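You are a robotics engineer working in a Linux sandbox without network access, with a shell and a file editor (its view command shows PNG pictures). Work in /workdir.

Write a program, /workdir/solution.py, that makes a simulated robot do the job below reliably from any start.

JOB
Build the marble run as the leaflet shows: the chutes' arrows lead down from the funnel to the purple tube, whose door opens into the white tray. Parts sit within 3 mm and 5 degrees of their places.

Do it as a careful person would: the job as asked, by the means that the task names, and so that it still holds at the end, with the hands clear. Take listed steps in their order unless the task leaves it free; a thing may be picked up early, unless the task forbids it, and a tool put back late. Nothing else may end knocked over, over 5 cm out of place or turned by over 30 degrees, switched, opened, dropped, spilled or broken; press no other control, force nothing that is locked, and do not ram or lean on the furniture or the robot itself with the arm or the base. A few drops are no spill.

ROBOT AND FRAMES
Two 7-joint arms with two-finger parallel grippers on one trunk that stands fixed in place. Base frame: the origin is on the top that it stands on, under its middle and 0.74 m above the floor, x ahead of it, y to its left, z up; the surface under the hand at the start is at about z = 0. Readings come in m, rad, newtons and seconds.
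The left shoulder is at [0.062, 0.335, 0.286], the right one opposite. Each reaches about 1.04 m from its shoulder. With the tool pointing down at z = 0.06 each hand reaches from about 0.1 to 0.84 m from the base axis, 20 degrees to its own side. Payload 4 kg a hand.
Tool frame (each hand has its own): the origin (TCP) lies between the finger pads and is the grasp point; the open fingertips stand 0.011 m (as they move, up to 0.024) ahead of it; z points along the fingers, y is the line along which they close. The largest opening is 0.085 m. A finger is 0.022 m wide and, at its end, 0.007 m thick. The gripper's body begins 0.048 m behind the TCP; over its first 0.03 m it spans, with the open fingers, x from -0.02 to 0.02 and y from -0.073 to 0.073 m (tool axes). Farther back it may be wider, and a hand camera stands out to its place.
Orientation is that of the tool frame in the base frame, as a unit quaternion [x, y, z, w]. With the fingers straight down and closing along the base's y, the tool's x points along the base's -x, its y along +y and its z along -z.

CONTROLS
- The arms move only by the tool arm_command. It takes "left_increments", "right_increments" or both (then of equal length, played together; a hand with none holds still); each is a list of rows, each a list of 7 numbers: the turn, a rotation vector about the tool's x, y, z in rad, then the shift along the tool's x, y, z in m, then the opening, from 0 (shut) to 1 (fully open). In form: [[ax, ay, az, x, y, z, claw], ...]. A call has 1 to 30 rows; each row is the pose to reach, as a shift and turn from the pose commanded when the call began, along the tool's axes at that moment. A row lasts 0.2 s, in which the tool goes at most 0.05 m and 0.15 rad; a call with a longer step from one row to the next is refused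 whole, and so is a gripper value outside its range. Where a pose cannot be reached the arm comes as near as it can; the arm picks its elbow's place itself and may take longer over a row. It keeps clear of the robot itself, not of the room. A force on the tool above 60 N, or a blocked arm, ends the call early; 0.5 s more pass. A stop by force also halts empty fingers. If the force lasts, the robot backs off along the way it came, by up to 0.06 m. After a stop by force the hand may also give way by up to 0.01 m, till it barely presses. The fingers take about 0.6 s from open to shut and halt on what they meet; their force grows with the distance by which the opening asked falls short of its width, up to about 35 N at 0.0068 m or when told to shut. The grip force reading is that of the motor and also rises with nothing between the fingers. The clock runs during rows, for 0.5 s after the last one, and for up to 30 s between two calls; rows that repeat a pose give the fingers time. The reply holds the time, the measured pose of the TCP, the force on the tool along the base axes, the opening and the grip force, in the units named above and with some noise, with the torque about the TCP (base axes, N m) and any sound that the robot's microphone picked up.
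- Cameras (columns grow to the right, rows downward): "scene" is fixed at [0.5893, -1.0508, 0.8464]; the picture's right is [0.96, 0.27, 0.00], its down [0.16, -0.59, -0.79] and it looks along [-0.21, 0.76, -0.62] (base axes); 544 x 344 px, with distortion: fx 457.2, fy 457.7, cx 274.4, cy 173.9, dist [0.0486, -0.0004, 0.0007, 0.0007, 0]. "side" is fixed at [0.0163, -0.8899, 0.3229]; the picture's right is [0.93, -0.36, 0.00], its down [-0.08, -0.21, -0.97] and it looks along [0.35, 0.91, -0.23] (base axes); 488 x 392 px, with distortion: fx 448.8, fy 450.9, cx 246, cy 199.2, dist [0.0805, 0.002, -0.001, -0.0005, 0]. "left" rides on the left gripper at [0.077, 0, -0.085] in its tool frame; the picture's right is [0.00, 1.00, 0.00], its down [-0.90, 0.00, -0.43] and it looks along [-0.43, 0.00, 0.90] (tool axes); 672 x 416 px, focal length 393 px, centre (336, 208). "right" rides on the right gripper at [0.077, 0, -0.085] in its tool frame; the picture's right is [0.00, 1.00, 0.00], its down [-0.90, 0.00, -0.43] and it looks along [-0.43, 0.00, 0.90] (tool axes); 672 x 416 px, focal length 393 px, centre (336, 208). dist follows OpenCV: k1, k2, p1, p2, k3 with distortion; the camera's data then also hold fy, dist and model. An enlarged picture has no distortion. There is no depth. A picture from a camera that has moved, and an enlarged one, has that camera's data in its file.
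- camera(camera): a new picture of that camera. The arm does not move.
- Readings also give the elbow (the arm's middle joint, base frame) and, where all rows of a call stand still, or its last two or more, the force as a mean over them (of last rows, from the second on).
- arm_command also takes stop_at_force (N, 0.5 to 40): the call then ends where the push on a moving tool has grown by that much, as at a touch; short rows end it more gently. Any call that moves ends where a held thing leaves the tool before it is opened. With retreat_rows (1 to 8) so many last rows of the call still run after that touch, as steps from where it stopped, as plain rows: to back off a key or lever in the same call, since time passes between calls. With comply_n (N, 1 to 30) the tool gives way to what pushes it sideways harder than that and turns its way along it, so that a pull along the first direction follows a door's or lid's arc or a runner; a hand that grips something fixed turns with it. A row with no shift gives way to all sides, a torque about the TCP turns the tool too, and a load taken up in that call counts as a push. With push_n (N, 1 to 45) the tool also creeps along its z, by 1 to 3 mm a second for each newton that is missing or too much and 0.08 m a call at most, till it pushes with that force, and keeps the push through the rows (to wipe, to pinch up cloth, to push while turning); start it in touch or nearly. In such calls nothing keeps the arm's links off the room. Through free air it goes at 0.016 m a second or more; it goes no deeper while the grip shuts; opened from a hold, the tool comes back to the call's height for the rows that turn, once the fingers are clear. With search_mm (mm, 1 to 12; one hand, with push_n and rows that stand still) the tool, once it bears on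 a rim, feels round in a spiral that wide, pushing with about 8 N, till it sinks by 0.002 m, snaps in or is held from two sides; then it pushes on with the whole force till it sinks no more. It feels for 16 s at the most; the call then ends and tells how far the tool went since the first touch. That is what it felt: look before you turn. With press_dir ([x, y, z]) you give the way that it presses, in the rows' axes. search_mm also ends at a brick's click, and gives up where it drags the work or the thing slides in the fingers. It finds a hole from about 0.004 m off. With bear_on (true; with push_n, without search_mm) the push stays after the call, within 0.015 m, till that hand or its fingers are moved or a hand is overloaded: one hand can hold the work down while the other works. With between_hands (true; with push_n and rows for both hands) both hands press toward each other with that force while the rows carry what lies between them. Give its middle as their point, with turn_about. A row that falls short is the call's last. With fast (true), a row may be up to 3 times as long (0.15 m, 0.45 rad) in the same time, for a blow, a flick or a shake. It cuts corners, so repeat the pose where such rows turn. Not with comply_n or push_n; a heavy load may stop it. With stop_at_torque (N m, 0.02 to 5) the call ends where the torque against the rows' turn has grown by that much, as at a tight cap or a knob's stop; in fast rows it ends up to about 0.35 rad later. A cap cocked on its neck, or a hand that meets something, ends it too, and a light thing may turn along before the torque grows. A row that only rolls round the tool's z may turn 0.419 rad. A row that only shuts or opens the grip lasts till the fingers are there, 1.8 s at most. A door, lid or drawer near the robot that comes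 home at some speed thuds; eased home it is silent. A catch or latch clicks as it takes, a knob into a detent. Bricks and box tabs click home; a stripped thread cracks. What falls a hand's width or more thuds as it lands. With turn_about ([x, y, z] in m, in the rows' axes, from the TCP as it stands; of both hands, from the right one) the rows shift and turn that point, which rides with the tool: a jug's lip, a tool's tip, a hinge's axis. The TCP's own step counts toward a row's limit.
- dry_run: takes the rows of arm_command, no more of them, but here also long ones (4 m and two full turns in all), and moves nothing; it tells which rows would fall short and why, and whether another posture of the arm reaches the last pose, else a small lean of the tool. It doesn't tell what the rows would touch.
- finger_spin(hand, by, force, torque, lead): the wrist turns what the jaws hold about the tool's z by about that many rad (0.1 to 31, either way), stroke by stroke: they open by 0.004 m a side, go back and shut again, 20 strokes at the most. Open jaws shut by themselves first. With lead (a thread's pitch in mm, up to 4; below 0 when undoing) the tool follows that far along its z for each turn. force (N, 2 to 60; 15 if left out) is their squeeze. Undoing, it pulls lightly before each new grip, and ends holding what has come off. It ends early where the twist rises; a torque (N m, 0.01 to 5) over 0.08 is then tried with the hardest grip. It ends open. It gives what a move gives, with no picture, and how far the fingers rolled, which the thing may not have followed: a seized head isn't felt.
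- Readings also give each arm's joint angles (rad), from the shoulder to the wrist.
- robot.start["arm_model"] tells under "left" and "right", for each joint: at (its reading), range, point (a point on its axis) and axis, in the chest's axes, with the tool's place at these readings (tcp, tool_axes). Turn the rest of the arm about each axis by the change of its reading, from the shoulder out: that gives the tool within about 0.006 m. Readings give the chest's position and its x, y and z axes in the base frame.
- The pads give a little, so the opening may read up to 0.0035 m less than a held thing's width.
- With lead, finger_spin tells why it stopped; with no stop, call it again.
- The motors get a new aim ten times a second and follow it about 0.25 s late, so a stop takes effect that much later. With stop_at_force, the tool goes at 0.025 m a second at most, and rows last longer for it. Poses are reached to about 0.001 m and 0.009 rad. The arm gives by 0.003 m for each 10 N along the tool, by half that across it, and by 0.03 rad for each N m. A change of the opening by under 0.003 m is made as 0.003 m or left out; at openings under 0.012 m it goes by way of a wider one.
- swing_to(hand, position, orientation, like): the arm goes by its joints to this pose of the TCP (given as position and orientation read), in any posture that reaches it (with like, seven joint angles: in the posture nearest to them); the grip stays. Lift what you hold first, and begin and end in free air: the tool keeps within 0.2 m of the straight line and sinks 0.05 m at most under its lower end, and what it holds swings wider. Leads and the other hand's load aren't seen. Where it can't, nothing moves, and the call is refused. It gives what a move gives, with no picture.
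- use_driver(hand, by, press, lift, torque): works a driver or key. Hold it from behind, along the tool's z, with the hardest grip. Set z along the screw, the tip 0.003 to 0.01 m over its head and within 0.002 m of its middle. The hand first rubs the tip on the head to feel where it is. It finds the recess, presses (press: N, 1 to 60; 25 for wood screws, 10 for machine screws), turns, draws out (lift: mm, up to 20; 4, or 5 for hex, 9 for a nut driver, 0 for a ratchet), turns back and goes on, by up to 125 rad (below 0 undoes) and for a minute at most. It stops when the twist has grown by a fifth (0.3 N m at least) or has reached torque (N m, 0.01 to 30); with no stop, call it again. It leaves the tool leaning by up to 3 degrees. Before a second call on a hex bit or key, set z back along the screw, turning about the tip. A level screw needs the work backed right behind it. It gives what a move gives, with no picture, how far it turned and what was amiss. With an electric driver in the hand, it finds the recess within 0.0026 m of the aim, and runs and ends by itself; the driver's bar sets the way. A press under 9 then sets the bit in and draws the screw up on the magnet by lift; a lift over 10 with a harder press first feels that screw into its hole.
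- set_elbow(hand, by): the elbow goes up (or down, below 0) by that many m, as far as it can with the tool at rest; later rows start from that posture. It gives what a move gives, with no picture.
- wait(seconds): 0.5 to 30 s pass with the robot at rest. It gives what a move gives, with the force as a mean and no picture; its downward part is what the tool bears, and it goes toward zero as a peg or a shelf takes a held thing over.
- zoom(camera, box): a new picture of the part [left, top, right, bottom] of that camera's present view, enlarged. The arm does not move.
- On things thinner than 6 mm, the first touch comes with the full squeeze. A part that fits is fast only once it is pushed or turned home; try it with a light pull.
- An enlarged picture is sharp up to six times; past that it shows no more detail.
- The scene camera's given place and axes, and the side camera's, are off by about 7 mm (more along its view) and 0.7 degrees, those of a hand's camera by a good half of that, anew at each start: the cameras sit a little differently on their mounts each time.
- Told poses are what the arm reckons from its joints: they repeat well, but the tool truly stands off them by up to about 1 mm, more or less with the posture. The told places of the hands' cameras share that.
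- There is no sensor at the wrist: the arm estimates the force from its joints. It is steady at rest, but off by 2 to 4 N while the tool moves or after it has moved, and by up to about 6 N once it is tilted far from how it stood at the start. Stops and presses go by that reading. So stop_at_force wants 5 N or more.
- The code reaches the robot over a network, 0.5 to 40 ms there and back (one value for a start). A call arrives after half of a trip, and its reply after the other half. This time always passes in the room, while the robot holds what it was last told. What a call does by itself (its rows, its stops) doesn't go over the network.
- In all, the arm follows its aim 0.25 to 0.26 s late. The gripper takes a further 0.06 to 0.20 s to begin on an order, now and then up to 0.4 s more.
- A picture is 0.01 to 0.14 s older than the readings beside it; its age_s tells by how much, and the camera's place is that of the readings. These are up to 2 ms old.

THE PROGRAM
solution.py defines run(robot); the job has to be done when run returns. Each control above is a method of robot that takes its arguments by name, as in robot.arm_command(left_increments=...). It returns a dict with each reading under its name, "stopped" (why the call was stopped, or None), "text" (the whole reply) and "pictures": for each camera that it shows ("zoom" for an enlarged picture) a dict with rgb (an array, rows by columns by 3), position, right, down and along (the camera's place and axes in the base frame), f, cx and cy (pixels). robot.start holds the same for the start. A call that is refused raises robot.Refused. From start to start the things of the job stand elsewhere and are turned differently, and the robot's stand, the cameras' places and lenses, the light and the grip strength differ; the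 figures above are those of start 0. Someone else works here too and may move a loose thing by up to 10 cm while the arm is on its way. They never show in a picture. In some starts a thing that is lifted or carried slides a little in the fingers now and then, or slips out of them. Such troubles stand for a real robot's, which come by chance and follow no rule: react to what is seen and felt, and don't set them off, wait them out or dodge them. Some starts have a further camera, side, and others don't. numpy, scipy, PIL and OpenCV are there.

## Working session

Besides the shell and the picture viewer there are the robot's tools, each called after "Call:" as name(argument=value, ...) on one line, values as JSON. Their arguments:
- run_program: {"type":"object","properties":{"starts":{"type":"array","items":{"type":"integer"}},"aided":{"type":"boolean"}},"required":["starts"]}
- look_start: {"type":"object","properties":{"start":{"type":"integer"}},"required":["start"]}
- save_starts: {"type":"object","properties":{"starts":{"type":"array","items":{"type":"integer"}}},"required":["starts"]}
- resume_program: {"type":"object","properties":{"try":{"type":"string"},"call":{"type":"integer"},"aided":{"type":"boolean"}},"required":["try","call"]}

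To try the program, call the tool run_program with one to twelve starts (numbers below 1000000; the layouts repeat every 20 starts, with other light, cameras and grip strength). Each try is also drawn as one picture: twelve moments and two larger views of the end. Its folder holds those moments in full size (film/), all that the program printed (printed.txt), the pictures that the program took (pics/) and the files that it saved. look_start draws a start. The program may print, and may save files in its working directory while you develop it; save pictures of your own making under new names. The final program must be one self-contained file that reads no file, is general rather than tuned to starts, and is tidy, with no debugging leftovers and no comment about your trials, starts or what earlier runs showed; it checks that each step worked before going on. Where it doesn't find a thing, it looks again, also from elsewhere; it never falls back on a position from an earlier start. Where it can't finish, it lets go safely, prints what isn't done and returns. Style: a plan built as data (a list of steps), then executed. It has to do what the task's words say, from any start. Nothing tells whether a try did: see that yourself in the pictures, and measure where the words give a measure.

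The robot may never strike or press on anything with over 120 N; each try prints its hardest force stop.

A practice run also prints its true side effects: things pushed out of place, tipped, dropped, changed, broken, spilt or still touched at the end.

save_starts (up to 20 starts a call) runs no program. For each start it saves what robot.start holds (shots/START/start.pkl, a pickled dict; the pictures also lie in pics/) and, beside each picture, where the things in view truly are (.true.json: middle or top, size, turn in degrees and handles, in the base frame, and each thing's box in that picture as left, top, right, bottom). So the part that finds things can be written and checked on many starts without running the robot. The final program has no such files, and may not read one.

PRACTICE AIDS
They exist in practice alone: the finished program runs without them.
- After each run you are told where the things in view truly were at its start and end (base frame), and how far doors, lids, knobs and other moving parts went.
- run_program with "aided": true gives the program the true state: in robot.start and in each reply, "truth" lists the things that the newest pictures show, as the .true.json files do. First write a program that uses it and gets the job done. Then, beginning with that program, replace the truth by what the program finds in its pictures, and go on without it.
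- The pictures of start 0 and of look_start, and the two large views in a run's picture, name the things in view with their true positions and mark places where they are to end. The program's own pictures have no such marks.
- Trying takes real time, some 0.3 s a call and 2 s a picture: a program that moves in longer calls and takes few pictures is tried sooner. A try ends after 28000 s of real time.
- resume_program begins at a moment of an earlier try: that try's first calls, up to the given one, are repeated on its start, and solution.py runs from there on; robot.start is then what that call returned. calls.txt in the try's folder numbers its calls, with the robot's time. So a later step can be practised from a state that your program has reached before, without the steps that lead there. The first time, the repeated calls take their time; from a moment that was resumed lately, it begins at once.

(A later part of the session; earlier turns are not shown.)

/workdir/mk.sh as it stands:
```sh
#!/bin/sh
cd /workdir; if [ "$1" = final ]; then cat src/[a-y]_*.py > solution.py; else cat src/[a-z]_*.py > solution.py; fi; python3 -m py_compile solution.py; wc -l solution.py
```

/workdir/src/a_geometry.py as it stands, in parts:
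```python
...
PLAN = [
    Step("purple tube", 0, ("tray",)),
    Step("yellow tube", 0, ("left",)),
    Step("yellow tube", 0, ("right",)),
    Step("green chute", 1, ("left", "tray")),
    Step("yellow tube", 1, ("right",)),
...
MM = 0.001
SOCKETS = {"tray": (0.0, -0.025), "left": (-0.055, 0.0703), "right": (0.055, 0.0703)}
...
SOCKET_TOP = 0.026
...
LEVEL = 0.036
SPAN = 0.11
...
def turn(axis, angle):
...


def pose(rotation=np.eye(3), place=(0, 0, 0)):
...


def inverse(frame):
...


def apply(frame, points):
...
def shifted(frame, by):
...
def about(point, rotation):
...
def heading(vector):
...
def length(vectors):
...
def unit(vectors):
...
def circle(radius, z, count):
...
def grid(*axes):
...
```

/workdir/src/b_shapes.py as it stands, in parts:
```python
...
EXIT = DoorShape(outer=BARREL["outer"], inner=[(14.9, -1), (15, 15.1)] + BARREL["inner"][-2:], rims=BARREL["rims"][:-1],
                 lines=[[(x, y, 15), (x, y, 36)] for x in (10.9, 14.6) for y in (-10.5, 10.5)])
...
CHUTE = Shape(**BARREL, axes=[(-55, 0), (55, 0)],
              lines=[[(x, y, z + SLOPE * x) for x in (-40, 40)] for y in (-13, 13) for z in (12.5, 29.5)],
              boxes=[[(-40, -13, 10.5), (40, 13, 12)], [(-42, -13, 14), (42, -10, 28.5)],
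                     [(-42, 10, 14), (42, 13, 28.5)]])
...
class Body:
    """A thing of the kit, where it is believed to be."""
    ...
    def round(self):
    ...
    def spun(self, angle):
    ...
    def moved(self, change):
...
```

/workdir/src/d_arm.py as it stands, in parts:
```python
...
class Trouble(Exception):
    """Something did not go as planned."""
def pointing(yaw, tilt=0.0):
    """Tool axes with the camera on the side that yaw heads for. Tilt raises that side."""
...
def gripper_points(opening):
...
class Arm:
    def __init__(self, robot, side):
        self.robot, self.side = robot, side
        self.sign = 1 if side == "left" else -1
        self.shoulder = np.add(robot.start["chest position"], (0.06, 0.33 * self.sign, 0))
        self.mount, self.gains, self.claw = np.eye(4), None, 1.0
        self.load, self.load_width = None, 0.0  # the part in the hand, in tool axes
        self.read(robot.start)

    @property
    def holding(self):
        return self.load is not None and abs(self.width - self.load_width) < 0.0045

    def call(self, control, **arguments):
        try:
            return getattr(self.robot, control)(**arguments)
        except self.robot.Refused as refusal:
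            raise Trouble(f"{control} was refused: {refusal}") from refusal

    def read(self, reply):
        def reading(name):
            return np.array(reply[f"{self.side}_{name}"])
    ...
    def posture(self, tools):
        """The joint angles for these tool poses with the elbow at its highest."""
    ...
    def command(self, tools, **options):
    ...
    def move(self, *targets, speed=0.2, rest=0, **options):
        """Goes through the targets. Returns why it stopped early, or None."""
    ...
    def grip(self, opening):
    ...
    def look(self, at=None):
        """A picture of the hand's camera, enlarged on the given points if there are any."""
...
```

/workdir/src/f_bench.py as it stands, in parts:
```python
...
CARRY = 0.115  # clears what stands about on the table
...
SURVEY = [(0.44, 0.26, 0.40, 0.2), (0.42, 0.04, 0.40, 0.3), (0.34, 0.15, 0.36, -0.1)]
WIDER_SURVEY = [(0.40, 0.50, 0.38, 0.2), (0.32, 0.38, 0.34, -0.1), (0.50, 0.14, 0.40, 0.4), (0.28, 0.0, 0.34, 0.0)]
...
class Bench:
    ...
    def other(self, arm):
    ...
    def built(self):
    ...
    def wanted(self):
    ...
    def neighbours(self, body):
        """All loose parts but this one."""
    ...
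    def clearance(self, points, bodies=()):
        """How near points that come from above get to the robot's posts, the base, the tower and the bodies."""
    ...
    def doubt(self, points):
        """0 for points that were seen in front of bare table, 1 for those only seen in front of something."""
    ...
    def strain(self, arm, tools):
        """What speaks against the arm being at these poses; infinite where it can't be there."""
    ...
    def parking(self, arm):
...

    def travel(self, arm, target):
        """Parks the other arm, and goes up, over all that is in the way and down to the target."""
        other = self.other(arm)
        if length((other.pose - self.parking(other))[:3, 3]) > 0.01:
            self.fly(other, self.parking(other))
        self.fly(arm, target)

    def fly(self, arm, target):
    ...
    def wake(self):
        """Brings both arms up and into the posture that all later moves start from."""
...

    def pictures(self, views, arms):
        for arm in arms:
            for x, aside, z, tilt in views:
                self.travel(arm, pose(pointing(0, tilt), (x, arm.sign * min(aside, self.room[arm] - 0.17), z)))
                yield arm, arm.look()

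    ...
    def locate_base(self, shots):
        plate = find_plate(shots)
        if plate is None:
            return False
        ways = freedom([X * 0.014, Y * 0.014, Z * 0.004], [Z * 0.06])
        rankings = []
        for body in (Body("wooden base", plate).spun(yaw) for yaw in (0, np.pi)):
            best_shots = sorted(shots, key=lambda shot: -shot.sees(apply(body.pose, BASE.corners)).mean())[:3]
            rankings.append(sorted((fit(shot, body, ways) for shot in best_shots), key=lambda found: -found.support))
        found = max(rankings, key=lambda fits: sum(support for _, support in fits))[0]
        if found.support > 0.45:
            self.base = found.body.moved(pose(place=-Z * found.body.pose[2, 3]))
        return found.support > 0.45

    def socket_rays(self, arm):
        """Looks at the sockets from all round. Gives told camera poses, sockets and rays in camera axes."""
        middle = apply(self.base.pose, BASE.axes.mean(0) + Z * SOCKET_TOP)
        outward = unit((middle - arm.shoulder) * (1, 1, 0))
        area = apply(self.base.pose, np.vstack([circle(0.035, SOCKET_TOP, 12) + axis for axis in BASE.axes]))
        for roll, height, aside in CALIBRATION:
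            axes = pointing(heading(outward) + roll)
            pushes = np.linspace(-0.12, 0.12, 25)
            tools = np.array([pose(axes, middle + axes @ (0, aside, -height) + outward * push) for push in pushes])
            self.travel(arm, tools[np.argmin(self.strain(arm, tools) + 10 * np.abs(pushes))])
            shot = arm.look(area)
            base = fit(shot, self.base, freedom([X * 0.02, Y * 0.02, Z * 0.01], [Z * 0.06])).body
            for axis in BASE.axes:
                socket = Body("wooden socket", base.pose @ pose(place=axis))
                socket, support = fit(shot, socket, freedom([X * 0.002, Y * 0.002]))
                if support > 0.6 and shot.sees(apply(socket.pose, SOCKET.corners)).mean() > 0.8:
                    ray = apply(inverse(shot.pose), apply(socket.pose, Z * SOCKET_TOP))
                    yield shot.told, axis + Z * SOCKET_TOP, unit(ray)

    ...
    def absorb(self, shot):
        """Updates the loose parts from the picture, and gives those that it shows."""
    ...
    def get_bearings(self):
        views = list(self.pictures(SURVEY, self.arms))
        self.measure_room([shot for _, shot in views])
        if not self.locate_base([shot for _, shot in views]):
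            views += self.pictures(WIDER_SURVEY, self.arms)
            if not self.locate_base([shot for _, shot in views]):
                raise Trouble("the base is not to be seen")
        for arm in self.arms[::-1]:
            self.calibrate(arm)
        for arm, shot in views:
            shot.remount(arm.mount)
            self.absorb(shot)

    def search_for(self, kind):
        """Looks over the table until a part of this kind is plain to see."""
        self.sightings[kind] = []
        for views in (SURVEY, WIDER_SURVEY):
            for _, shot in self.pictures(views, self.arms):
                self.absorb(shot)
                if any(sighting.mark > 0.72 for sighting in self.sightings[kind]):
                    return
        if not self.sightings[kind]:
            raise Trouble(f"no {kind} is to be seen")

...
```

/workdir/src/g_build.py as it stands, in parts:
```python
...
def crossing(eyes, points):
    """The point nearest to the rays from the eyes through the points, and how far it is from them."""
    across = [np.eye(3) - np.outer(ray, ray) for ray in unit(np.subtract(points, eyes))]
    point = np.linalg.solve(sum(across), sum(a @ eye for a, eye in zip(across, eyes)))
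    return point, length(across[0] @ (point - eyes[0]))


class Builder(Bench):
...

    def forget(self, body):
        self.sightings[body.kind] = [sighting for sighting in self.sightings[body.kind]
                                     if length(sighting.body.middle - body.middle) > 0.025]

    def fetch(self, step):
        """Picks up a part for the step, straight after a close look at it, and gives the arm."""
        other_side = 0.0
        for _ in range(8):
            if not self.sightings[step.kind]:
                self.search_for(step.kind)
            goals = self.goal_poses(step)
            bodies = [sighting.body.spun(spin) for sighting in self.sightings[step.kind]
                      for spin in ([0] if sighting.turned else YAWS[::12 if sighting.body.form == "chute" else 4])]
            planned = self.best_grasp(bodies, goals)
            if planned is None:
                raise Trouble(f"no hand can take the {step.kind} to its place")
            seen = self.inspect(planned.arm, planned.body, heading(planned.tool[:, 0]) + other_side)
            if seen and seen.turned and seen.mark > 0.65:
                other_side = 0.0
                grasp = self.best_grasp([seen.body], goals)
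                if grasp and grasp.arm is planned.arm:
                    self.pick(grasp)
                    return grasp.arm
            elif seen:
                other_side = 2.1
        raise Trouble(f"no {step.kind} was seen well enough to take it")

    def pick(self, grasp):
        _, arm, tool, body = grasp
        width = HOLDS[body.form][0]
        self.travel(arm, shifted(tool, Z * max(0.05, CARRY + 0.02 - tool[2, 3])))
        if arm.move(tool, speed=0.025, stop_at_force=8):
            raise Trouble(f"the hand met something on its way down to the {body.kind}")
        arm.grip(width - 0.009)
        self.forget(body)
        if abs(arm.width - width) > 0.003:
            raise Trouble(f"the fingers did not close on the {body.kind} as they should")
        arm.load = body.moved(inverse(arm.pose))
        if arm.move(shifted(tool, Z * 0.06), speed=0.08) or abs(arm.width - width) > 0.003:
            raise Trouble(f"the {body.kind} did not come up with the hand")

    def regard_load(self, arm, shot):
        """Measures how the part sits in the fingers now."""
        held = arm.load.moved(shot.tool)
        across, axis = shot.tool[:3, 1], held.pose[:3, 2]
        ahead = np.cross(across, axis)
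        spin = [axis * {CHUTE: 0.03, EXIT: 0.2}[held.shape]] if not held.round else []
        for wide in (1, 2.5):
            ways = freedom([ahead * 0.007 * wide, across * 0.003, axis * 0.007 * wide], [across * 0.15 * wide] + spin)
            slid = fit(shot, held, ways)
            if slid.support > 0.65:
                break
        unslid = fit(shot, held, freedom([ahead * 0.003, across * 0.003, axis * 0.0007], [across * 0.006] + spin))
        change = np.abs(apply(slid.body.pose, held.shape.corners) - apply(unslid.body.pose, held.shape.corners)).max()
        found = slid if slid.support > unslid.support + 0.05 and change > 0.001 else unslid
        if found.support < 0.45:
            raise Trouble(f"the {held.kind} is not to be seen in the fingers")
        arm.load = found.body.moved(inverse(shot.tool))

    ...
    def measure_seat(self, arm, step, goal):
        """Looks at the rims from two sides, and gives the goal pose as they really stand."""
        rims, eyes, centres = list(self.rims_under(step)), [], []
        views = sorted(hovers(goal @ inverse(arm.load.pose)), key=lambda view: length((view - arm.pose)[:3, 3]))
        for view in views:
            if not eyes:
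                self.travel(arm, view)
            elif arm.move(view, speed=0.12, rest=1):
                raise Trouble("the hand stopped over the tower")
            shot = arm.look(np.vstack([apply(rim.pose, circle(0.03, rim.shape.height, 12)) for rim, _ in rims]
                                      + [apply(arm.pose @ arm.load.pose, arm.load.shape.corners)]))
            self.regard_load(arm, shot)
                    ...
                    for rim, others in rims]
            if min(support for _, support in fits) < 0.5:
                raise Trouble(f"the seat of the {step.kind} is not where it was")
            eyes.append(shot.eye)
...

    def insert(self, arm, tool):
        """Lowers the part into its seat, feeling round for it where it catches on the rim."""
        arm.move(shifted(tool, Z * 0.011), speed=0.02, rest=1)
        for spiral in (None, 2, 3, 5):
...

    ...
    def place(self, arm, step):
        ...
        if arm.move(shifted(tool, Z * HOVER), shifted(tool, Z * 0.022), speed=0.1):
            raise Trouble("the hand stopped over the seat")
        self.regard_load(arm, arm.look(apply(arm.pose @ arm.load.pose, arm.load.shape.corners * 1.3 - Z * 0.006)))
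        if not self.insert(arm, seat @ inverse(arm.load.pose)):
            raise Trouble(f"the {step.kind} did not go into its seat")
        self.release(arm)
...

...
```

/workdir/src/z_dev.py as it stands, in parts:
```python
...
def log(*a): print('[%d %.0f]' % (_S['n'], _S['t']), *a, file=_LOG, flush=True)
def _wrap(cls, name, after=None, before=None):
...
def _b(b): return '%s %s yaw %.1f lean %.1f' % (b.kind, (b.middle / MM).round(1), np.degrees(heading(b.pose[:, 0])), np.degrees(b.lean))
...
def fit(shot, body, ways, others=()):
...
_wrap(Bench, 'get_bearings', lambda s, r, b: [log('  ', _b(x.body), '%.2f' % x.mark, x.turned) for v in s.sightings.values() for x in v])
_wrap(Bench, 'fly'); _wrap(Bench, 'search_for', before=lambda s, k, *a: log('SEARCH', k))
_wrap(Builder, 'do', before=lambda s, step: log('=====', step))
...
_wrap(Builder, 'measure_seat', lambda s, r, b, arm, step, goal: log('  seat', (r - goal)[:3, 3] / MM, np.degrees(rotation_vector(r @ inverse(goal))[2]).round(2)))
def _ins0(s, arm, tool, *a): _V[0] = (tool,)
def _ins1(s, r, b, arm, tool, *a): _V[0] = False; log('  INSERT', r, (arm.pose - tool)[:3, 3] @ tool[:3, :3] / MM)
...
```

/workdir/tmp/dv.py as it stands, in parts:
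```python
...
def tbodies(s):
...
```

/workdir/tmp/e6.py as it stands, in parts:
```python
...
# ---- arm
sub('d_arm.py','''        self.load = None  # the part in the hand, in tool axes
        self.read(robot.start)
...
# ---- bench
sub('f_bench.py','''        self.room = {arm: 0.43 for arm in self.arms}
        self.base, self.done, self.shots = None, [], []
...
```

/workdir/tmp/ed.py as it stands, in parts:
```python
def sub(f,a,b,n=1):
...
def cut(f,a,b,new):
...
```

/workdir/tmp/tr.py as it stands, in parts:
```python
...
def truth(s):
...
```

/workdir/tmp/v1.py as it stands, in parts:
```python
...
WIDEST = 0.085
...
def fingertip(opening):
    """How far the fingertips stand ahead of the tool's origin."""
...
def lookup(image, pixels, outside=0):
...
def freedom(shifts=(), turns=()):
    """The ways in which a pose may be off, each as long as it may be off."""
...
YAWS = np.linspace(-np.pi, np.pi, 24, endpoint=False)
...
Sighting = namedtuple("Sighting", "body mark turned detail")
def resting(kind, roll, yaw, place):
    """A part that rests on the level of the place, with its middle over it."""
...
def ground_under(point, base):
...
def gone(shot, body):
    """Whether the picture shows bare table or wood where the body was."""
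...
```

```bash
cd /workdir && rm src/g_build.py && cat > src/g_plan.py <<'E'
# ---------------------------------------------------------------------------- choosing grasps

# Width between the fingers, height of the gripped point, and how far the fingertips reach past it.
HOLDS = {"tube": (0.036, 0.030, 0.014), "chute": (0.026, 0.022, 0.012),
         "roof": (0.036, 0.0145, 0.005), "funnel": (0.0565, 0.032, 0.012)}
TILTS = np.radians([0, 12, -12, 24, -24, 36, -36, 45, 54, 62])
PLAY = 0.012  # how much wider than a part the fingers open
HOVER = 0.068
Grasp = namedtuple("Grasp", "cost arm tool width body goals")


def hovers(tools):
    """The two poses over each tool pose from which the camera sees past the fingers to the seat."""
    above = shifted(tools, Z * HOVER)
    above[..., :2, 3] -= 0.12 * tools[..., :2, 2] * (tools[..., 2:3, 0] > 0)
    return np.array([above @ pose(place=Y * aside) for aside in (-0.055, 0.055)])


def side_grips(body):
    """Tool poses that hold the part by its sides, each with its width and how awkward it is."""
    width, height, past = HOLDS[body.form]
    if body.fallen:
        yaws = heading(body.pose[:, 2]) + YAWS[::12]
    elif body.shape is EXIT:
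        yaws = heading(-body.pose[:, 0]) + np.linspace(-0.5, 0.5, 5)
    else:
        yaws = heading(body.pose[:, 0]) + YAWS[::1 if body.round else 12]
    if body.lean > 3:
        yaws = heading(body.pose[:, 0]) + YAWS
    floor = apply(body.pose, body.shape.corners)[:, 2].min() + (0.003 if body.fallen else 0.0095)
    for yaw, tilt in itertools.product(yaws, TILTS):
        axes = pointing(yaw, tilt)
        tip = apply(body.pose, Z * height) + axes[:, 2] * past
        tip[2] = max(tip[2], floor + 0.011 * abs(np.sin(tilt)))
        yield pose(axes, tip - axes[:, 2] * fingertip(width)), width, 2 * abs(tilt)


def end_grips(chute):
    """Grips along a fallen chute, on a mouth or a spigot, with which it can be rolled over."""
    for end, aside, tilt in itertools.product((-1, 1), (-1, 1), TILTS):
        axes = pointing(heading(chute.pose[:, 0]) + aside * np.pi / 2, tilt)
        _, across, up = axes[:, 2] @ chute.pose[:3, :3]
        width, height = (0.036, 0.033 + 0.011 * abs(across)) if up < 0.1 else (0.0294, 0.007 - 0.011 * abs(across))
        tip = apply(chute.pose, (end * SPAN / 2, 0.009 * across, height))
        yield pose(axes, tip - axes[:, 2] * fingertip(width)), width, 2 * abs(tilt)


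def grips(body):
    found = end_grips(body) if body.form == "chute" and body.fallen else side_grips(body)
    return [np.array(column) for column in zip(*found)]


def cheapest(costs, surcharge, limit=np.inf):
    """The lowest cost plus surcharge under the limit, and its index. Surcharges are worked out on demand."""
    lowest, best = np.inf, None
    for index in np.argsort(costs):
        if costs[index] >= min(lowest, limit):
            break
        total = costs[index] + surcharge(index)
        if total < min(lowest, limit):
            lowest, best = total, index
    return lowest, best


class Planner(Bench):
    def goal_poses(self, step):
        goal = self.goal(step)
        return np.array([goal.spun(yaw).pose for yaw in (YAWS if goal.round else [0])])

    def crowding(self, tool, width, bodies, wish=0.001):
        """What speaks against the open hand being there; infinite where it would hit something."""
        local = gripper_points(width + PLAY)
        points = apply(tool, local)
        margins = 0.1 * np.clip(length(local) - 0.04, 0, 0.08)
        gap = (self.clearance(points, bodies) - margins).min()
        if gap < 0.001 or (points[:, 2] - margins).min() < 0.002:
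            return np.inf
        low = points[points[:, 2] < CARRY][::3]
        wider = low + 0.008 * unit((low - tool[:3, 3]) * (1, 1, 0))
        return 3 * max(0, 1 - gap / wish) ** 2 + self.doubt(np.vstack([low, wider])).sum() / 25

    def placing_strain(self, arm, tools, start):
        roll = np.abs(arm.posture(tools)[..., 6] - arm.posture(start)[..., None, 6])
        lean = np.arccos(np.clip(-tools[..., 2, 2], -1, 1))
        costs = self.strain(arm, np.array([tools, *hovers(tools)])).max(0) + 0.08 * roll + 0.5 * lean
        return np.where((lean < 1.1) & (np.abs(tools[..., 2, 1]) < 0.25), costs, np.inf)

    def best_goal(self, arm, goals):
        """The best of the goals for the part in the hand; or None."""
        tools, others = goals @ inverse(arm.load.pose), self.neighbours(arm.load.moved(arm.pose))
        _, index = cheapest(self.placing_strain(arm, tools, arm.pose),
                            lambda index: self.crowding(tools[index], arm.load_width, others))
        return None if index is None else goals[index]

    def arms_grasp(self, arm, body, goals, limit):
        tools, widths, costs = grips(body)
        costs += self.strain(arm, np.array([tools, shifted(tools, Z * CARRY)])).max(0)
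        costs += 0.08 * np.abs(arm.posture(tools)[:, 6] - arm.joints[6]) + length(body.middle - arm.pose[:3, 3])
        tools, widths, costs = (column[costs < limit] for column in (tools, widths, costs))
        placing = goals @ (inverse(body.pose) @ tools)[:, None]
        strains, others = self.placing_strain(arm, placing, tools), self.neighbours(body)

        def surcharge(index):
            taking = self.crowding(tools[index], widths[index], others, 0.015)
            setting, _ = cheapest(strains[index] - strains[index].min() + taking,
                                  lambda goal: self.crowding(placing[index, goal], widths[index], others))
            return setting

        cost, index = cheapest(costs + strains.min(1, initial=np.inf), surcharge, limit)
        return None if index is None else Grasp(cost, arm, tools[index], widths[index], body, goals)

    def best_grasp(self, bodies, goals):
        """The best way to take one of the bodies so that the same arm can set it at one of the goals; or None."""
        best = None
        for body, arm in itertools.product(bodies, self.arms):
            best = self.arms_grasp(arm, body, goals, best.cost if best else np.inf) or best
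        return best

    def free_poses(self, body, roll):
        """Poses in which the part could rest on bare table with room around it."""
        cell, corner = 0.01, np.array([0, -0.5, 0])
        places = corner + grid(np.arange(65), np.arange(105), [0.5])[:, :, 0] * cell
        bare = ~ndimage.binary_opening(self.doubt(places) > 0, np.ones((2, 2)))
        bare &= self.clearance(places, self.neighbours(body)) > 0
        room = ndimage.distance_transform_edt(bare).T * cell
        spots = np.random.default_rng(0).uniform((0.12, -0.35, -np.pi), (self.depth - 0.04, 0.45, np.pi), (1500, 3))
        rests = itertools.cycle([resting(body.kind, side * roll, 0, (0, 0, 0)).pose for side in (1, -1)])
        poses = np.array([pose(turn(Z, yaw), (x, y, 0)) @ next(rests) for x, y, yaw in spots])
        gaps = np.array([lookup(room, (apply(rest, body.shape.corners) - corner)[:, :2] / cell).min() for rest in poses])
        order = np.argsort(0.05 * length(spots[:, :2] - (0.3, 0)) - np.minimum(gaps, 0.05))
        return poses[order[gaps[order] > 0.015][:80]]

    def route(self, body, goals):
        """The first grasp on the part's way to one of the goals; or None.

        Where no arm can do it in one go, the part is set down in between, and a fallen
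        part is turned a quarter toward upright each time."""
        grasp = None if body.fallen else self.best_grasp([body], goals)
        for roll in [0, np.pi / 2, np.pi][:1 + body.fallen + (body.lean > 2.5)]:
            if grasp is None:
                onward = [self.best_grasp([Body(body.kind, rest)], goals) for rest in self.free_poses(body, roll)]
                onward = sorted(filter(None, onward), key=lambda found: found.cost)[:30]
                goals = np.reshape([found.body.pose for found in onward], (-1, 4, 4))
                grasp = self.best_grasp([body], goals)
        return grasp


E
cat > src/h_build.py <<'E'
# ---------------------------------------------------------------------------- building

ATTEMPTS = 8


class Displaced(Trouble):
    """The base or the tower is not as it was."""


def crossing(eyes, points):
    """The point nearest to the rays from the eyes through the points, and how far it is from them."""
    across = [np.eye(3) - np.outer(ray, ray) for ray in unit(np.subtract(points, eyes))]
    point = np.linalg.solve(sum(across), sum(a @ eye for a, eye in zip(across, eyes)))
    return point, length(across[0] @ (point - eyes[0]))


def top_of(body):
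    return apply(body.pose, Z * body.shape.rims[0, 0])


class Builder(Planner):
    @property
    def holder(self):
        return next((arm for arm in self.arms if arm.load), None)

    def choose(self, kind, goals):
        """Which part of the kind to go for, with which arm and from which side. Fallen ones come first."""
        sightings = self.sightings[kind]
        strays = [body for body, *_ in sightings if body.fallen or ground_under(body.middle, self.base)[2]]
        bodies = [body.spun(spin) for body, _, turned, _ in sightings
                  for spin in ([0] if turned else YAWS[::12 if body.form == "chute" else 4])]
        grasp = None if strays else self.best_grasp(bodies, goals)
        if grasp:
            return grasp.body, grasp.arm, heading(grasp.tool[:, 0])
        body = (strays or bodies)[0]
        arm = min(self.arms, key=lambda arm: abs(length((body.middle - arm.shoulder)[:2]) - 0.42))
        return body, arm, heading(body.middle - arm.shoulder)

    def inspect(self, body, arm, yaw):
        """Looks closely, from side after side, until the part's pose is plain. Gives None if it isn't there."""
        for aside in (0, 2.1, -2.1, -1.05, 1.05, 3.1):
            arm, view = self.lookout(arm, body.middle, yaw + aside)
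            arm.claw = (HOLDS[body.form][0] + PLAY) / WIDEST
            self.travel(arm, view)
            self.forget(body)
            found = [sighting for sighting in self.absorb(arm.look())
                     if sighting.body.kind == body.kind and length(sighting.body.middle - body.middle) < 0.025]
            if not found:
                break
            body, mark, turned, _ = found[0]
            if mark > 0.65 and (turned or body.fallen):
                return body
        return None

    def fetch(self, step):
        """Picks up a part for the step, by way of the table where it has to be turned or passed on."""
        for _ in range(8):
            self.account_for(step.kind)
            goals = self.goal_poses(step)
            body = self.inspect(*self.choose(step.kind, goals))
            if body:
                grasp = self.route(body, goals)
                if grasp is None:
                    raise Trouble(f"no hand can take the {step.kind} where it is")
                self.take(self.aimed(grasp))
                if grasp.goals is goals:
                    return grasp.arm
                self.put_down(grasp.arm, grasp.goals)
        raise Trouble(f"no {step.kind} was seen well enough to take it")

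    def approach(self, grasp):
        grasp.arm.claw = (grasp.width + PLAY) / WIDEST
        self.travel(grasp.arm, shifted(grasp.tool, Z * 0.05))

    def aimed(self, grasp):
        """Goes right over the part, and gives the grasp corrected by a last look."""
        self.approach(grasp)
        body, shot = grasp.body, grasp.arm.look()
        spin = [Z * 0.05] if body.form == "chute" or np.sin(body.lean) > 0.4 else []
        seen, support = fit(shot, body, freedom([X * 0.006, Y * 0.006], spin), self.built)
        self.forget(body)
        if support < 0.45 or gone(shot, seen):
            raise Trouble(f"the {body.kind} is no longer where it was")
        return grasp._replace(tool=seen.pose @ inverse(body.pose) @ grasp.tool, body=seen)

    def take(self, grasp):
        _, arm, tool, width, body, _ = grasp
        if arm.move(shifted(tool, Z * 0.042), tool, speed=0.025, stop_at_force=8):
            raise Trouble(f"the hand met something on its way down to the {body.kind}")
        arm.grip(width - 0.009)
        arm.load, arm.load_width = body.moved(inverse(arm.pose)), width
        if not arm.holding:
            raise Trouble(f"the fingers did not close on the {body.kind} as they should")
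        if arm.move(shifted(tool, Z * 0.06), speed=0.08) or not arm.holding:
            raise Trouble(f"the {body.kind} did not come up with the hand")

    def regard_load(self, arm, shot=None):
        """Measures how the part sits in the fingers now."""
        shot = shot or arm.look(apply(arm.pose @ arm.load.pose, arm.load.shape.corners * 1.3 - Z * 0.006))
        held = arm.load.moved(shot.tool)
        across, axis = shot.tool[:3, 1], held.pose[:3, 2]
        ahead = np.cross(across, axis)
        spin = [axis * {CHUTE: 0.03, EXIT: 0.2}[held.shape]] if not held.round else []
        for wide in (1, 2.5):
            ways = freedom([ahead * 0.007 * wide, across * 0.003, axis * 0.007 * wide], [across * 0.15 * wide] + spin)
            slid = fit(shot, held, ways)
            if slid.support > 0.65:
                break
        unslid = fit(shot, held, freedom([ahead * 0.003, across * 0.003, axis * 0.0007], [across * 0.006] + spin))
        change = np.abs(apply(slid.body.pose, held.shape.corners) - apply(unslid.body.pose, held.shape.corners)).max()
        found = slid if slid.support > unslid.support + 0.05 and change > 0.001 else unslid
        if found.support < 0.45:
            raise Trouble(f"the {held.kind} is not to be seen in the fingers")
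        arm.load = found.body.moved(inverse(shot.tool))

    def release(self, arm):
        arm.grip(min(WIDEST, arm.width + PLAY))
        arm.load = None
        arm.move(shifted(arm.pose, Z * HOVER), speed=0.08)

    def put_down(self, arm, goals=None):
        """Sets the held part on the table, at one of the goals if it can, else wherever there is room."""
        held = arm.load.moved(arm.pose)
        goal = None if goals is None else self.best_goal(arm, goals)
        for roll in (0, np.pi / 2, np.pi):
            if goal is None:
                goal = self.best_goal(arm, self.free_poses(held, roll))
        if goal is None:
            raise Trouble(f"there is no room to put the {held.kind} down")
        self.travel(arm, shifted(goal @ inverse(arm.load.pose), Z * 0.055))
        with contextlib.suppress(Trouble):
            self.regard_load(arm)
        tool = goal @ inverse(arm.load.pose)
        if not arm.move(shifted(tool, Z * 0.045), shifted(tool, Z * 0.006), speed=0.025, stop_at_force=8):
            arm.move(shifted(tool, -Z * 0.002), speed=0.008, stop_at_force=5)
        self.release(arm)
        self.sightings[held.kind].insert(0, Sighting(Body(held.kind, goal), 0.75, not held.fallen, 1.0))

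    def locate(self, arm, tool, marks):
        """Looks from two sides over the tool pose. Gives how far each mark's top is from its place; or None."""
        eyes, tops = [], []
        for view in sorted(hovers(tool), key=lambda view: length((view - arm.pose)[:3, 3])):
            if not eyes:
                self.travel(arm, view)
            elif arm.move(view, speed=0.12, rest=1):
                raise Trouble("the hand stopped over the tower")
            area = [top_of(mark) + circle(mark.shape.radius + 0.012, 0, 12) for mark in marks]
            shot = arm.look(np.vstack(area + [apply(body.pose, body.shape.corners) for body in arm.carried]))
            if arm.load:
                self.regard_load(arm, shot)
            fits = [fit(shot, mark, freedom([X * 0.009, Y * 0.009]), arm.carried
                        + [body for body in self.built if body.pose[2, 3] > mark.pose[2, 3] + 0.01]) for mark in marks]
            if min(support for _, support in fits) < 0.5:
                return None
            eyes.append(shot.eye)
            tops.append([top_of(mark) for mark, _ in fits])
        tops, gaps = zip(*(crossing(eyes, points) for points in zip(*tops)))
        return np.subtract(tops, [top_of(mark) for mark in marks]) if max(gaps) < 0.001 else None

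    def rims_under(self, step):
        for column in step.columns:
            below = [self.goal(old) for old in self.done if old.level == step.level - 1 and column in old.columns]
            kind, level = (f"{below[0].colour} rim", below[0].pose[2, 3]) if below else ("wooden socket", 0)
            yield Body(kind, self.base.pose @ pose(place=(*SOCKETS[column], level)))

    def measure_seat(self, arm, step, goal):
        """Gives the goal pose as the rims under it really stand, and moves the base's pose along."""
        rims = list(self.rims_under(step))
        offsets = self.locate(arm, goal @ inverse(arm.load.pose), rims)
        if offsets is None or np.abs(offsets[:, 2]).max() > 0.0035:
            raise Displaced(f"the seat of the {step.kind} is not where it was")
        twist = np.cross(goal[:3, 0], offsets[-1] - offsets[0])[2] / SPAN
        change = shifted(about(goal[:3, 3], turn(Z, twist)), offsets.mean(0) * (1, 1, 0))
        self.base = self.base.moved(change)
        return shifted(change @ goal, Z * offsets[:, 2].mean())

    def insert(self, arm, tool):
        """Lowers the part into its seat, feeling round for it where it catches on the rim."""
        arm.move(shifted(tool, Z * 0.011), speed=0.02, rest=1)
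        for spiral in (None, 2, 3, 5):
            if not arm.holding:
                break
            if spiral:
                arm.command([arm.pose] * 2, push_n=8, search_mm=spiral, press_dir=(-arm.pose[2, :3]).tolist())
            else:
                arm.move(shifted(tool, Z * 0.009), shifted(tool, -Z * 0.002), speed=0.006, stop_at_force=5)
            if arm.pose[2, 3] - tool[2, 3] < 0.0025:
                return True
        return False

    def place(self, arm, step):
        goal = self.best_goal(arm, self.goal_poses(step))
        if goal is None:
            self.put_down(arm)
            raise Trouble(f"the {step.kind} can't be set in its place as it is held")
        seat = self.measure_seat(arm, step, goal)
        tool = seat @ inverse(arm.load.pose)
        if arm.move(shifted(tool, Z * HOVER), shifted(tool, Z * 0.022), speed=0.1):
            raise Trouble("the hand stopped over the seat")
        self.regard_load(arm)
        if not self.insert(arm, seat @ inverse(arm.load.pose)):
            raise Trouble(f"the {step.kind} did not go into its seat")
        self.release(arm)

    def sits(self, step):
        """Whether the step's part is seen in its place, by the nearer hand or else by the other."""
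        body = self.goal(step)
        marks = [body] if body.form in ("roof", "funnel") else \
            [Body(f"{body.colour} rim", body.pose @ pose(place=axis)) for axis in body.shape.axes]
        tools, _, costs = grips(body)
        for arm in sorted(self.arms, key=lambda arm: length(arm.pose[:3, 3] - body.middle)):
            total = costs + self.placing_strain(arm, tools, arm.pose)
            offsets = self.locate(arm, tools[total.argmin()], marks) if np.isfinite(total.min()) else None
            if offsets is not None and np.abs(offsets[:, 2]).max() < 0.003:
                return True
        return False

    def confirm(self, step):
        """Checks a built part, and takes it out again if it doesn't sit."""
        if not self.sits(step):
            self.done.remove(step)
            grasp = self.best_grasp([self.goal(step)], self.goal_poses(step))
            if grasp:
                self.approach(grasp)
                self.take(grasp)
            raise Trouble(f"the {step.kind} did not sit as it should")

    def review(self):
        """Checks the parts that nothing stands on; what is wrong further down shows in them too."""
        for step in list(self.done):
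            if not any(other.level > step.level and set(other.columns) & set(step.columns) for other in self.done):
                self.confirm(step)

    def do(self, step):
        if self.holder and self.holder.load.kind != step.kind:
            self.put_down(self.holder)
        self.place(self.holder or self.fetch(step), step)
        self.done.append(step)
        self.tower_top = max(self.tower_top, SOCKET_TOP + LEVEL * (step.level + 1))
        if len(self.done) < len(PLAN):
            self.confirm(step)
        else:
            self.review()

    def lift_clear(self):
        for arm in self.arms:
            if not arm.holding:
                arm.load = None
            if arm.pose[2, 3] < 0.35 and arm.load:
                arm.move(shifted(arm.pose, Z * 0.03), speed=0.08)
            elif arm.pose[2, 3] < 0.35:
                self.release(arm)

    def recover(self, trouble, count):
        """Gets into a state from which the step can be tried again."""
        self.lift_clear()
        if isinstance(trouble, Displaced) and not self.locate_base([shot for _, shot in self.pictures(SURVEY)]):
            raise Trouble("the base is not to be seen")
        if count % 2 == 0:
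            if self.holder:
                self.put_down(self.holder)
            if isinstance(trouble, Displaced):
                self.review()

    def prepare(self):
        for count in itertools.count(1):
            try:
                self.wake()
                return self.get_bearings()
            except Trouble as trouble:
                if count == 3:
                    raise
                print(f"Looking again, as {trouble}.")

    def build(self):
        counts, pending = Counter(), None
        while len(self.done) < len(PLAN):
            step = next(step for step in PLAN if step not in self.done)
            try:
                trouble, pending = pending, None
                if trouble:
                    self.recover(trouble, counts[step])
                else:
                    self.do(step)
            except Trouble as trouble:
                counts[step] += 1
                if counts[step] == ATTEMPTS:
                    raise
                print(f"Trying again, as {trouble}.")
                pending = trouble

    def stand_back(self):
        """Puts down what is still held, and takes the hands away."""
        with contextlib.suppress(Trouble):
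            self.lift_clear()
            if self.holder:
                self.put_down(self.holder)
        for arm in self.arms:
            with contextlib.suppress(Trouble):
                self.fly(arm, self.parking(arm))


def run(robot):
    builder = Builder(robot)
    try:
        builder.prepare()
        builder.build()
    except Trouble as trouble:
        print(f"Giving up, as {trouble}.")
    builder.stand_back()
    for step in PLAN:
        if step not in builder.done:
            print(f"Not done: the {step.kind} on level {step.level + 1}, over the {' and '.join(step.columns)} socket.")
    if len(builder.done) == len(PLAN):
        print("The marble run is built.")
E
cat > tmp/e7.py <<'E'
from ed import *
sub('d_arm.py','''    def call(self''','''    @property
    def carried(self):
        return [self.load.moved(self.pose)] if self.load else []

    def call(self''')
sub('f_bench.py','''    def pictures(self, views, arms):
        for arm in arms:''','''    def pictures(self, views):
        """Pictures from these views, first with the arm that is already out."""
        for arm in sorted(self.arms, key=self.parked):''')
sub('f_bench.py',', self.arms))','))')
sub('f_bench.py','(WIDER_SURVEY, self.arms)','(WIDER_SURVEY)')
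sub('f_bench.py','''    def travel(self''','''    def parked(self, arm):
        return length((arm.pose - self.parking(arm))[:3, 3]) < 0.01

    def travel(self''')
sub('f_bench.py','if length((other.pose - self.parking(other))[:3, 3]) > 0.01:','if not self.parked(other):')
cut('f_bench.py','            rankings.append(sorted(','        found = max(rankings','''            tower = [part.moved(body.pose @ inverse(self.base.pose)) for part in self.built]
            fits = [fit(shot, body, ways, tower) for shot in best_shots]
            rankings.append(sorted(fits, key=lambda found: -found.support))
''')
cut('f_bench.py','    def search_for(',None,'''    def forget(self, body):
        self.sightings[body.kind] = [sighting for sighting in self.sightings[body.kind]
                                     if length(sighting.body.middle - body.middle) > 0.025]

    def account_for(self, kind):
        """Looks over the table until it is known where all loose parts of this kind are."""
        if len(self.sightings[kind]) >= self.wanted[kind]:
            return
        for _, shot in itertools.chain(self.pictures(SURVEY), self.pictures(WIDER_SURVEY)):
            self.absorb(shot)
            if sum(sighting.mark > 0.68 for sighting in self.sightings[kind]) >= self.wanted[kind]:
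                return
        if not self.sightings[kind]:
            raise Trouble(f"no {kind} is to be seen")

    def lookout(self, first, point, yaw):
        """An arm and a pose from which it has a close, slanting view of the point, about from that side."""
        options = grid([0, -0.4, 0.4, -0.9, 0.9, -1.6, 1.6, 3.1], [0, -0.15, 0.15, -0.3, 0.3, -0.5],
                       [0, -0.03, 0.04, 0.08], [0, 0.05, 0.1, 0.16]).reshape(-1, 4)
        spot = np.array([*point[:2], CARRY + 0.025])
        tools = np.array([pose(pointing(yaw + more, tilt), spot + turn(Z, yaw + more) @ (0.03 + ahead, 0, up))
                          for more, tilt, ahead, up in options])
        for arm in (first, self.other(first)):
            costs = np.abs(options) @ (1, 2, 10, 8) + self.strain(arm, tools)
            for index in np.argsort(costs)[:np.isfinite(costs).sum()]:
                if self.clearance(apply(tools[index], gripper_points(WIDEST))).min() > 0.018:
                    return arm, tools[index]
        raise Trouble("no hand can get a close look at the part")


''')
cut('z_dev.py',"_wrap(Bench, 'fly')","def _ins0",'''_wrap(Bench, 'fly'); _wrap(Bench, 'account_for', lambda s, r, b, k: b and log('  found', [(_b(x.body), round(float(x.mark), 2)) for x in s.sightings[k]]), lambda s, k: len(s.sightings[k]) < s.wanted[k] and (log('SEARCH', k) or 1))
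_wrap(Builder, 'do', before=lambda s, step: log('=====', step))
_wrap(Builder, 'fetch'); _wrap(Builder, 'place'); _wrap(Builder, 'recover', before=lambda s, *a: log('RECOVER', a[1:])); _wrap(Builder, 'sits', lambda s, r, b, step: log('  SITS', step.kind, r))
_wrap(Builder, 'locate_base', lambda s, r, b, shots: log('BASE', r, s.base and _b(s.base)))
_wrap(Builder, 'inspect', lambda s, r, b, body, arm, yaw: log('inspect', arm.side, _b(body), '->', r and (_b(r), [round(float(x.mark), 2) for x in s.sightings[r.kind] if x.body is r])))
_wrap(Builder, 'take', lambda s, r, b, g: log('picked w', g.arm.width), lambda s, g: log('pick', g.arm.side, 'cost %.2f' % g.cost, 'yaw %.0f tilt %.0f' % (np.degrees(heading(g.tool[:, 0])), np.degrees(np.arcsin(g.tool[2, 0])))))
_wrap(Builder, 'put_down', lambda s, r, b, arm, *a: log('PUT', _b(s.sightings[b][0].body), 'tilt %.0f' % np.degrees(np.arcsin(arm.pose[2, 0]))), lambda s, arm, *a: arm.load.kind)
_wrap(Builder, 'regard_load', lambda s, r, b, arm, *a: log('  load', arm.load.pose[:3, 3] / MM, np.degrees(arm.load.pose[:2, 2]), 'SLID' if np.abs(apply(arm.load.pose, b.shape.corners) - apply(b.pose, b.shape.corners)).max() > .003 else ''), lambda s, arm, *a: arm.load)
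_wrap(Builder, 'locate', lambda s, r, b, arm, tool, marks: log('  seat' if arm.load else '  CHECK', None if r is None else r.ravel() / MM))
''')
E
python3 tmp/e7.py && ./mk.sh && cat > tmp/plan.py <<'E'
from dv import *
from multiprocessing import Pool
def setup(s):
    class R: start=pickle.load(open(f'shots/{s}/start.pkl','rb'))
    b=Builder(R);T=tbodies(s);b.base=[x for x in T if x.form=='base'][0]
    J=[t for t in truth(s) if t['name']=='jupiter ball'];J=J[0]['centre'] if J else (.421,-.275 if s in(5,17) else -.375)
    b.room={b.arms[0]:J[1]+1,b.arms[1]:.73};b.depth=.55 if J[0]>.4 else .47
    b.doubt=lambda p:1.0*((p[...,0]>b.depth+.3*p[...,2])|(p[...,1]<J[1]+.06)|(p[...,1]>J[1]+1))
    for a in b.arms: a.pose=b.parking(a);a.joints=a.posture(a.pose)
    for x in T:
        if x.form!='base': b.sightings[x.kind].append(Sighting(x,1,True,1))
    return b
def done(b,st): b.done.append(st);b.tower_top=SOCKET_TOP + LEVEL * (st.level + 1)
def show(g): return '%s%d/%.1f'%(g.arm.side[0].upper(),round(np.degrees(np.arcsin(g.tool[2,0]))),g.cost)
def chain(b,body,goals):
    o=''
    for _ in range(5):
        g=b.route(body,goals);b.forget(body)
        if g is None: return o+'**FAIL**'
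        o+=show(g)
        if g.goals is goals: return o
        a=g.arm;p=a.pose;a.pose=g.tool;a.load=body.moved(inverse(g.tool));a.load_width=g.width
        q=b.best_goal(a,g.goals);o+='>%d(%.2f,%.2f)'%(round(np.degrees(np.arcsin((q@inverse(a.load.pose))[2,0]))),*q[:2,3]);body=Body(body.kind,q);a.pose=p;a.load=None
def one(s):
    b=setup(s);out=[];t=time.time()
    for st in PLAN:
        goals=b.goal_poses(st);body,arm,yaw=b.choose(st.kind,goals)
        try: b.lookout(arm,body.middle,yaw);e=''
        except Trouble: e='NOLOOK'
        out.append(st.kind[0]+chain(b,body,goals)+e);done(b,st)
    return '%d %.0fs '%(s,time.time()-t)+' '.join(out)
if __name__=='__main__':
    for l in Pool(2).map(one,[int(a) for a in sys.argv[1:]] or range(20)): print(l)
E
time python3 tmp/plan.py
```

```text
1648 solution.py
0 2s pL0/0.7 yR-12/1.1 yR-12/1.2 gL0/0.9 yR-12/1.5 bR0/1.0 yR-24/2.0 oL0/0.7 yR-36/2.5 pR0/0.6 rL0/0.9 pR0/0.7 tR0/0.5
1 2s pR-12/1.5 yR0/0.5 yL0/0.6 gL0/0.9 yR0/0.8 bL-12/1.7 yR-12/1.2 oL0/0.6 yR-24/1.9 pR0/0.7 rL-12/1.5 pR-24/2.2 tR-12/1.7
2 2s pR0/1.0 yR0/0.6 yL0/0.6 gL0/0.6 yR0/1.2 bL-24/2.0 yR-24/1.8 oL0/1.1 yR-24/1.9 pR0/0.7 rL0/1.1 pR-12/1.0 tR0/0.9
3 3s pR0/1.1 yR0/0.7 yL0/0.7 gL0/1.1 yR0/0.8 bR0/1.0 yL0/0.8 oL0/0.8 yL0/0.8 pR0/0.7 r**FAIL** pR-24/3.2 tR-36/2.4
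4 3s pL-12/1.3 yR0/0.8 yR-12/1.4 gL-12/1.3 yL-24/1.7 b**FAIL** yR-24/1.9 oL0/0.9 yR-24/2.1 pL-12/1.3 rL-24/1.8 pR-24/2.0 tR0/0.8
5 2s pL0/1.7 yR0/0.7 yL0/0.8 gL-12/2.0 yR-12/1.1 bL-36/2.3 yL-12/1.3 oL0/1.0 yL-24/1.9 pR0/0.6 r**FAIL** pR0/0.8 tR-36/5.1
6 2s pL0/1.5 yR0/0.7 yL-24/2.0 gL-12/1.7 yL-24/2.0 b**FAIL** yR0/0.7 oL0/1.2 yL-12/1.7 pL-12/1.5 rL-12/1.6 pR0/0.9 tL0/1.0
7 2s pR12/1.9 yL0/0.6 yL0/0.7 gL-12/1.5 yR0/0.9 bL-24/1.9 yR-24/2.0 oL0/1.4 yR-36/2.7 pR0/0.5 rL-12/1.2 pR-24/2.1 tR0/0.9
8 3s pL0/1.2 yR0/0.6 yL0/0.7 gL0/1.6 yL0/0.7 b**FAIL** yR-24/1.7 oL0/0.6 yR-24/2.6 pR0/0.8 rL-12/1.3 pR-36/2.4 tR0/0.6
9 2s pL0/1.3 yR0/0.5 yR0/0.7 gL0/1.0 yL0/0.8 bL-36/2.4>-36(0.16,0.14)R0/0.9 yR0/0.9 oL0/1.9 yR-12/1.2 pL0/0.7 rL-12/1.2 pR-24/2.0 tR-12/1.3
10 1s pL0/0.9 yR0/0.6 yR0/0.7 gL0/0.8 yL0/0.7 bR0/0.8 yL0/0.8 oL0/0.7 yR-12/1.8 pL0/0.7 rL-24/1.9 pR-24/1.9 tL-12/1.3
11 2s pR-12/2.2 yL0/0.7 yR0/0.6 gL0/1.2 yL0/0.7 bL-24/1.8 yR0/0.8 oL0/0.8 yL0/0.8 pR0/0.8 rL-24/1.9 pR-12/1.2 tL0/0.8
12 1s pL0/0.7 yR0/0.5 yR0/0.7 gL-12/1.6 yL0/0.7 bL-24/2.1 yR-24/1.8 oL0/0.9 yR-24/2.2 pR-12/1.1 rL-24/1.9 pL-12/1.2 tL0/0.7
13 1s pR-12/2.2 yR0/0.6 yR0/0.7 gL0/1.8 yL0/0.8 bL-12/2.1 yR-12/1.3 oL0/0.7 yR-24/1.9 pL0/0.7 rL0/1.1 pR-12/1.0 tR-24/1.9
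14 2s pR-24/2.3 yR0/0.5 yL0/0.6 gL-12/2.1 yR0/0.7 b**FAIL** yR0/0.8 oL0/0.8 yR-36/3.0 pL0/0.7 rL-12/1.3 pR0/1.3 tR-24/2.2
15 4s p**FAIL** yR0/0.7 yR0/0.7 gL-12/1.3 yL0/0.7 b**FAIL** yR0/0.8 oL0/9.0 yR-36/2.5 pR0/0.7 rL-24/2.0 pL0/0.8 tR-24/2.3
16 3s pL-12/1.7 yL0/0.7 yL0/0.8 gL0/0.6 yR0/0.8 bL-36/2.4 yR0/1.3 oL0/0.9 yL12/1.6 pR0/0.7 rL-12/1.5 pL0/0.8 tL0/0.8
17 2s pR0/0.8 yR0/0.7 yL0/0.7 gL0/0.9 yR0/0.7 b**FAIL** yR0/0.8 oL0/0.7 yL-12/1.3 pR0/0.6 rL-24/2.0 pR0/0.8 tL0/0.8
18 1s pR0/0.9 yR0/0.5 yR0/0.6 gL0/0.8 yL0/0.7 bR0/1.0 yR-12/1.4 oL0/0.7 yR-24/1.9 pL0/0.6 rL0/1.0 pR-12/1.0 tR0/0.6
19 1s pR-12/1.5 yR0/0.5 yL0/0.7 gL-24/1.9 yR0/0.8 bL-12/1.4 yR0/0.8 oL-12/1.1 yR-36/2.6 pR0/0.7 rL0/0.7 pR-36/2.6 tR0/0.5
real	0m22.572s
user	0m42.107s
sys	0m0.342s
```

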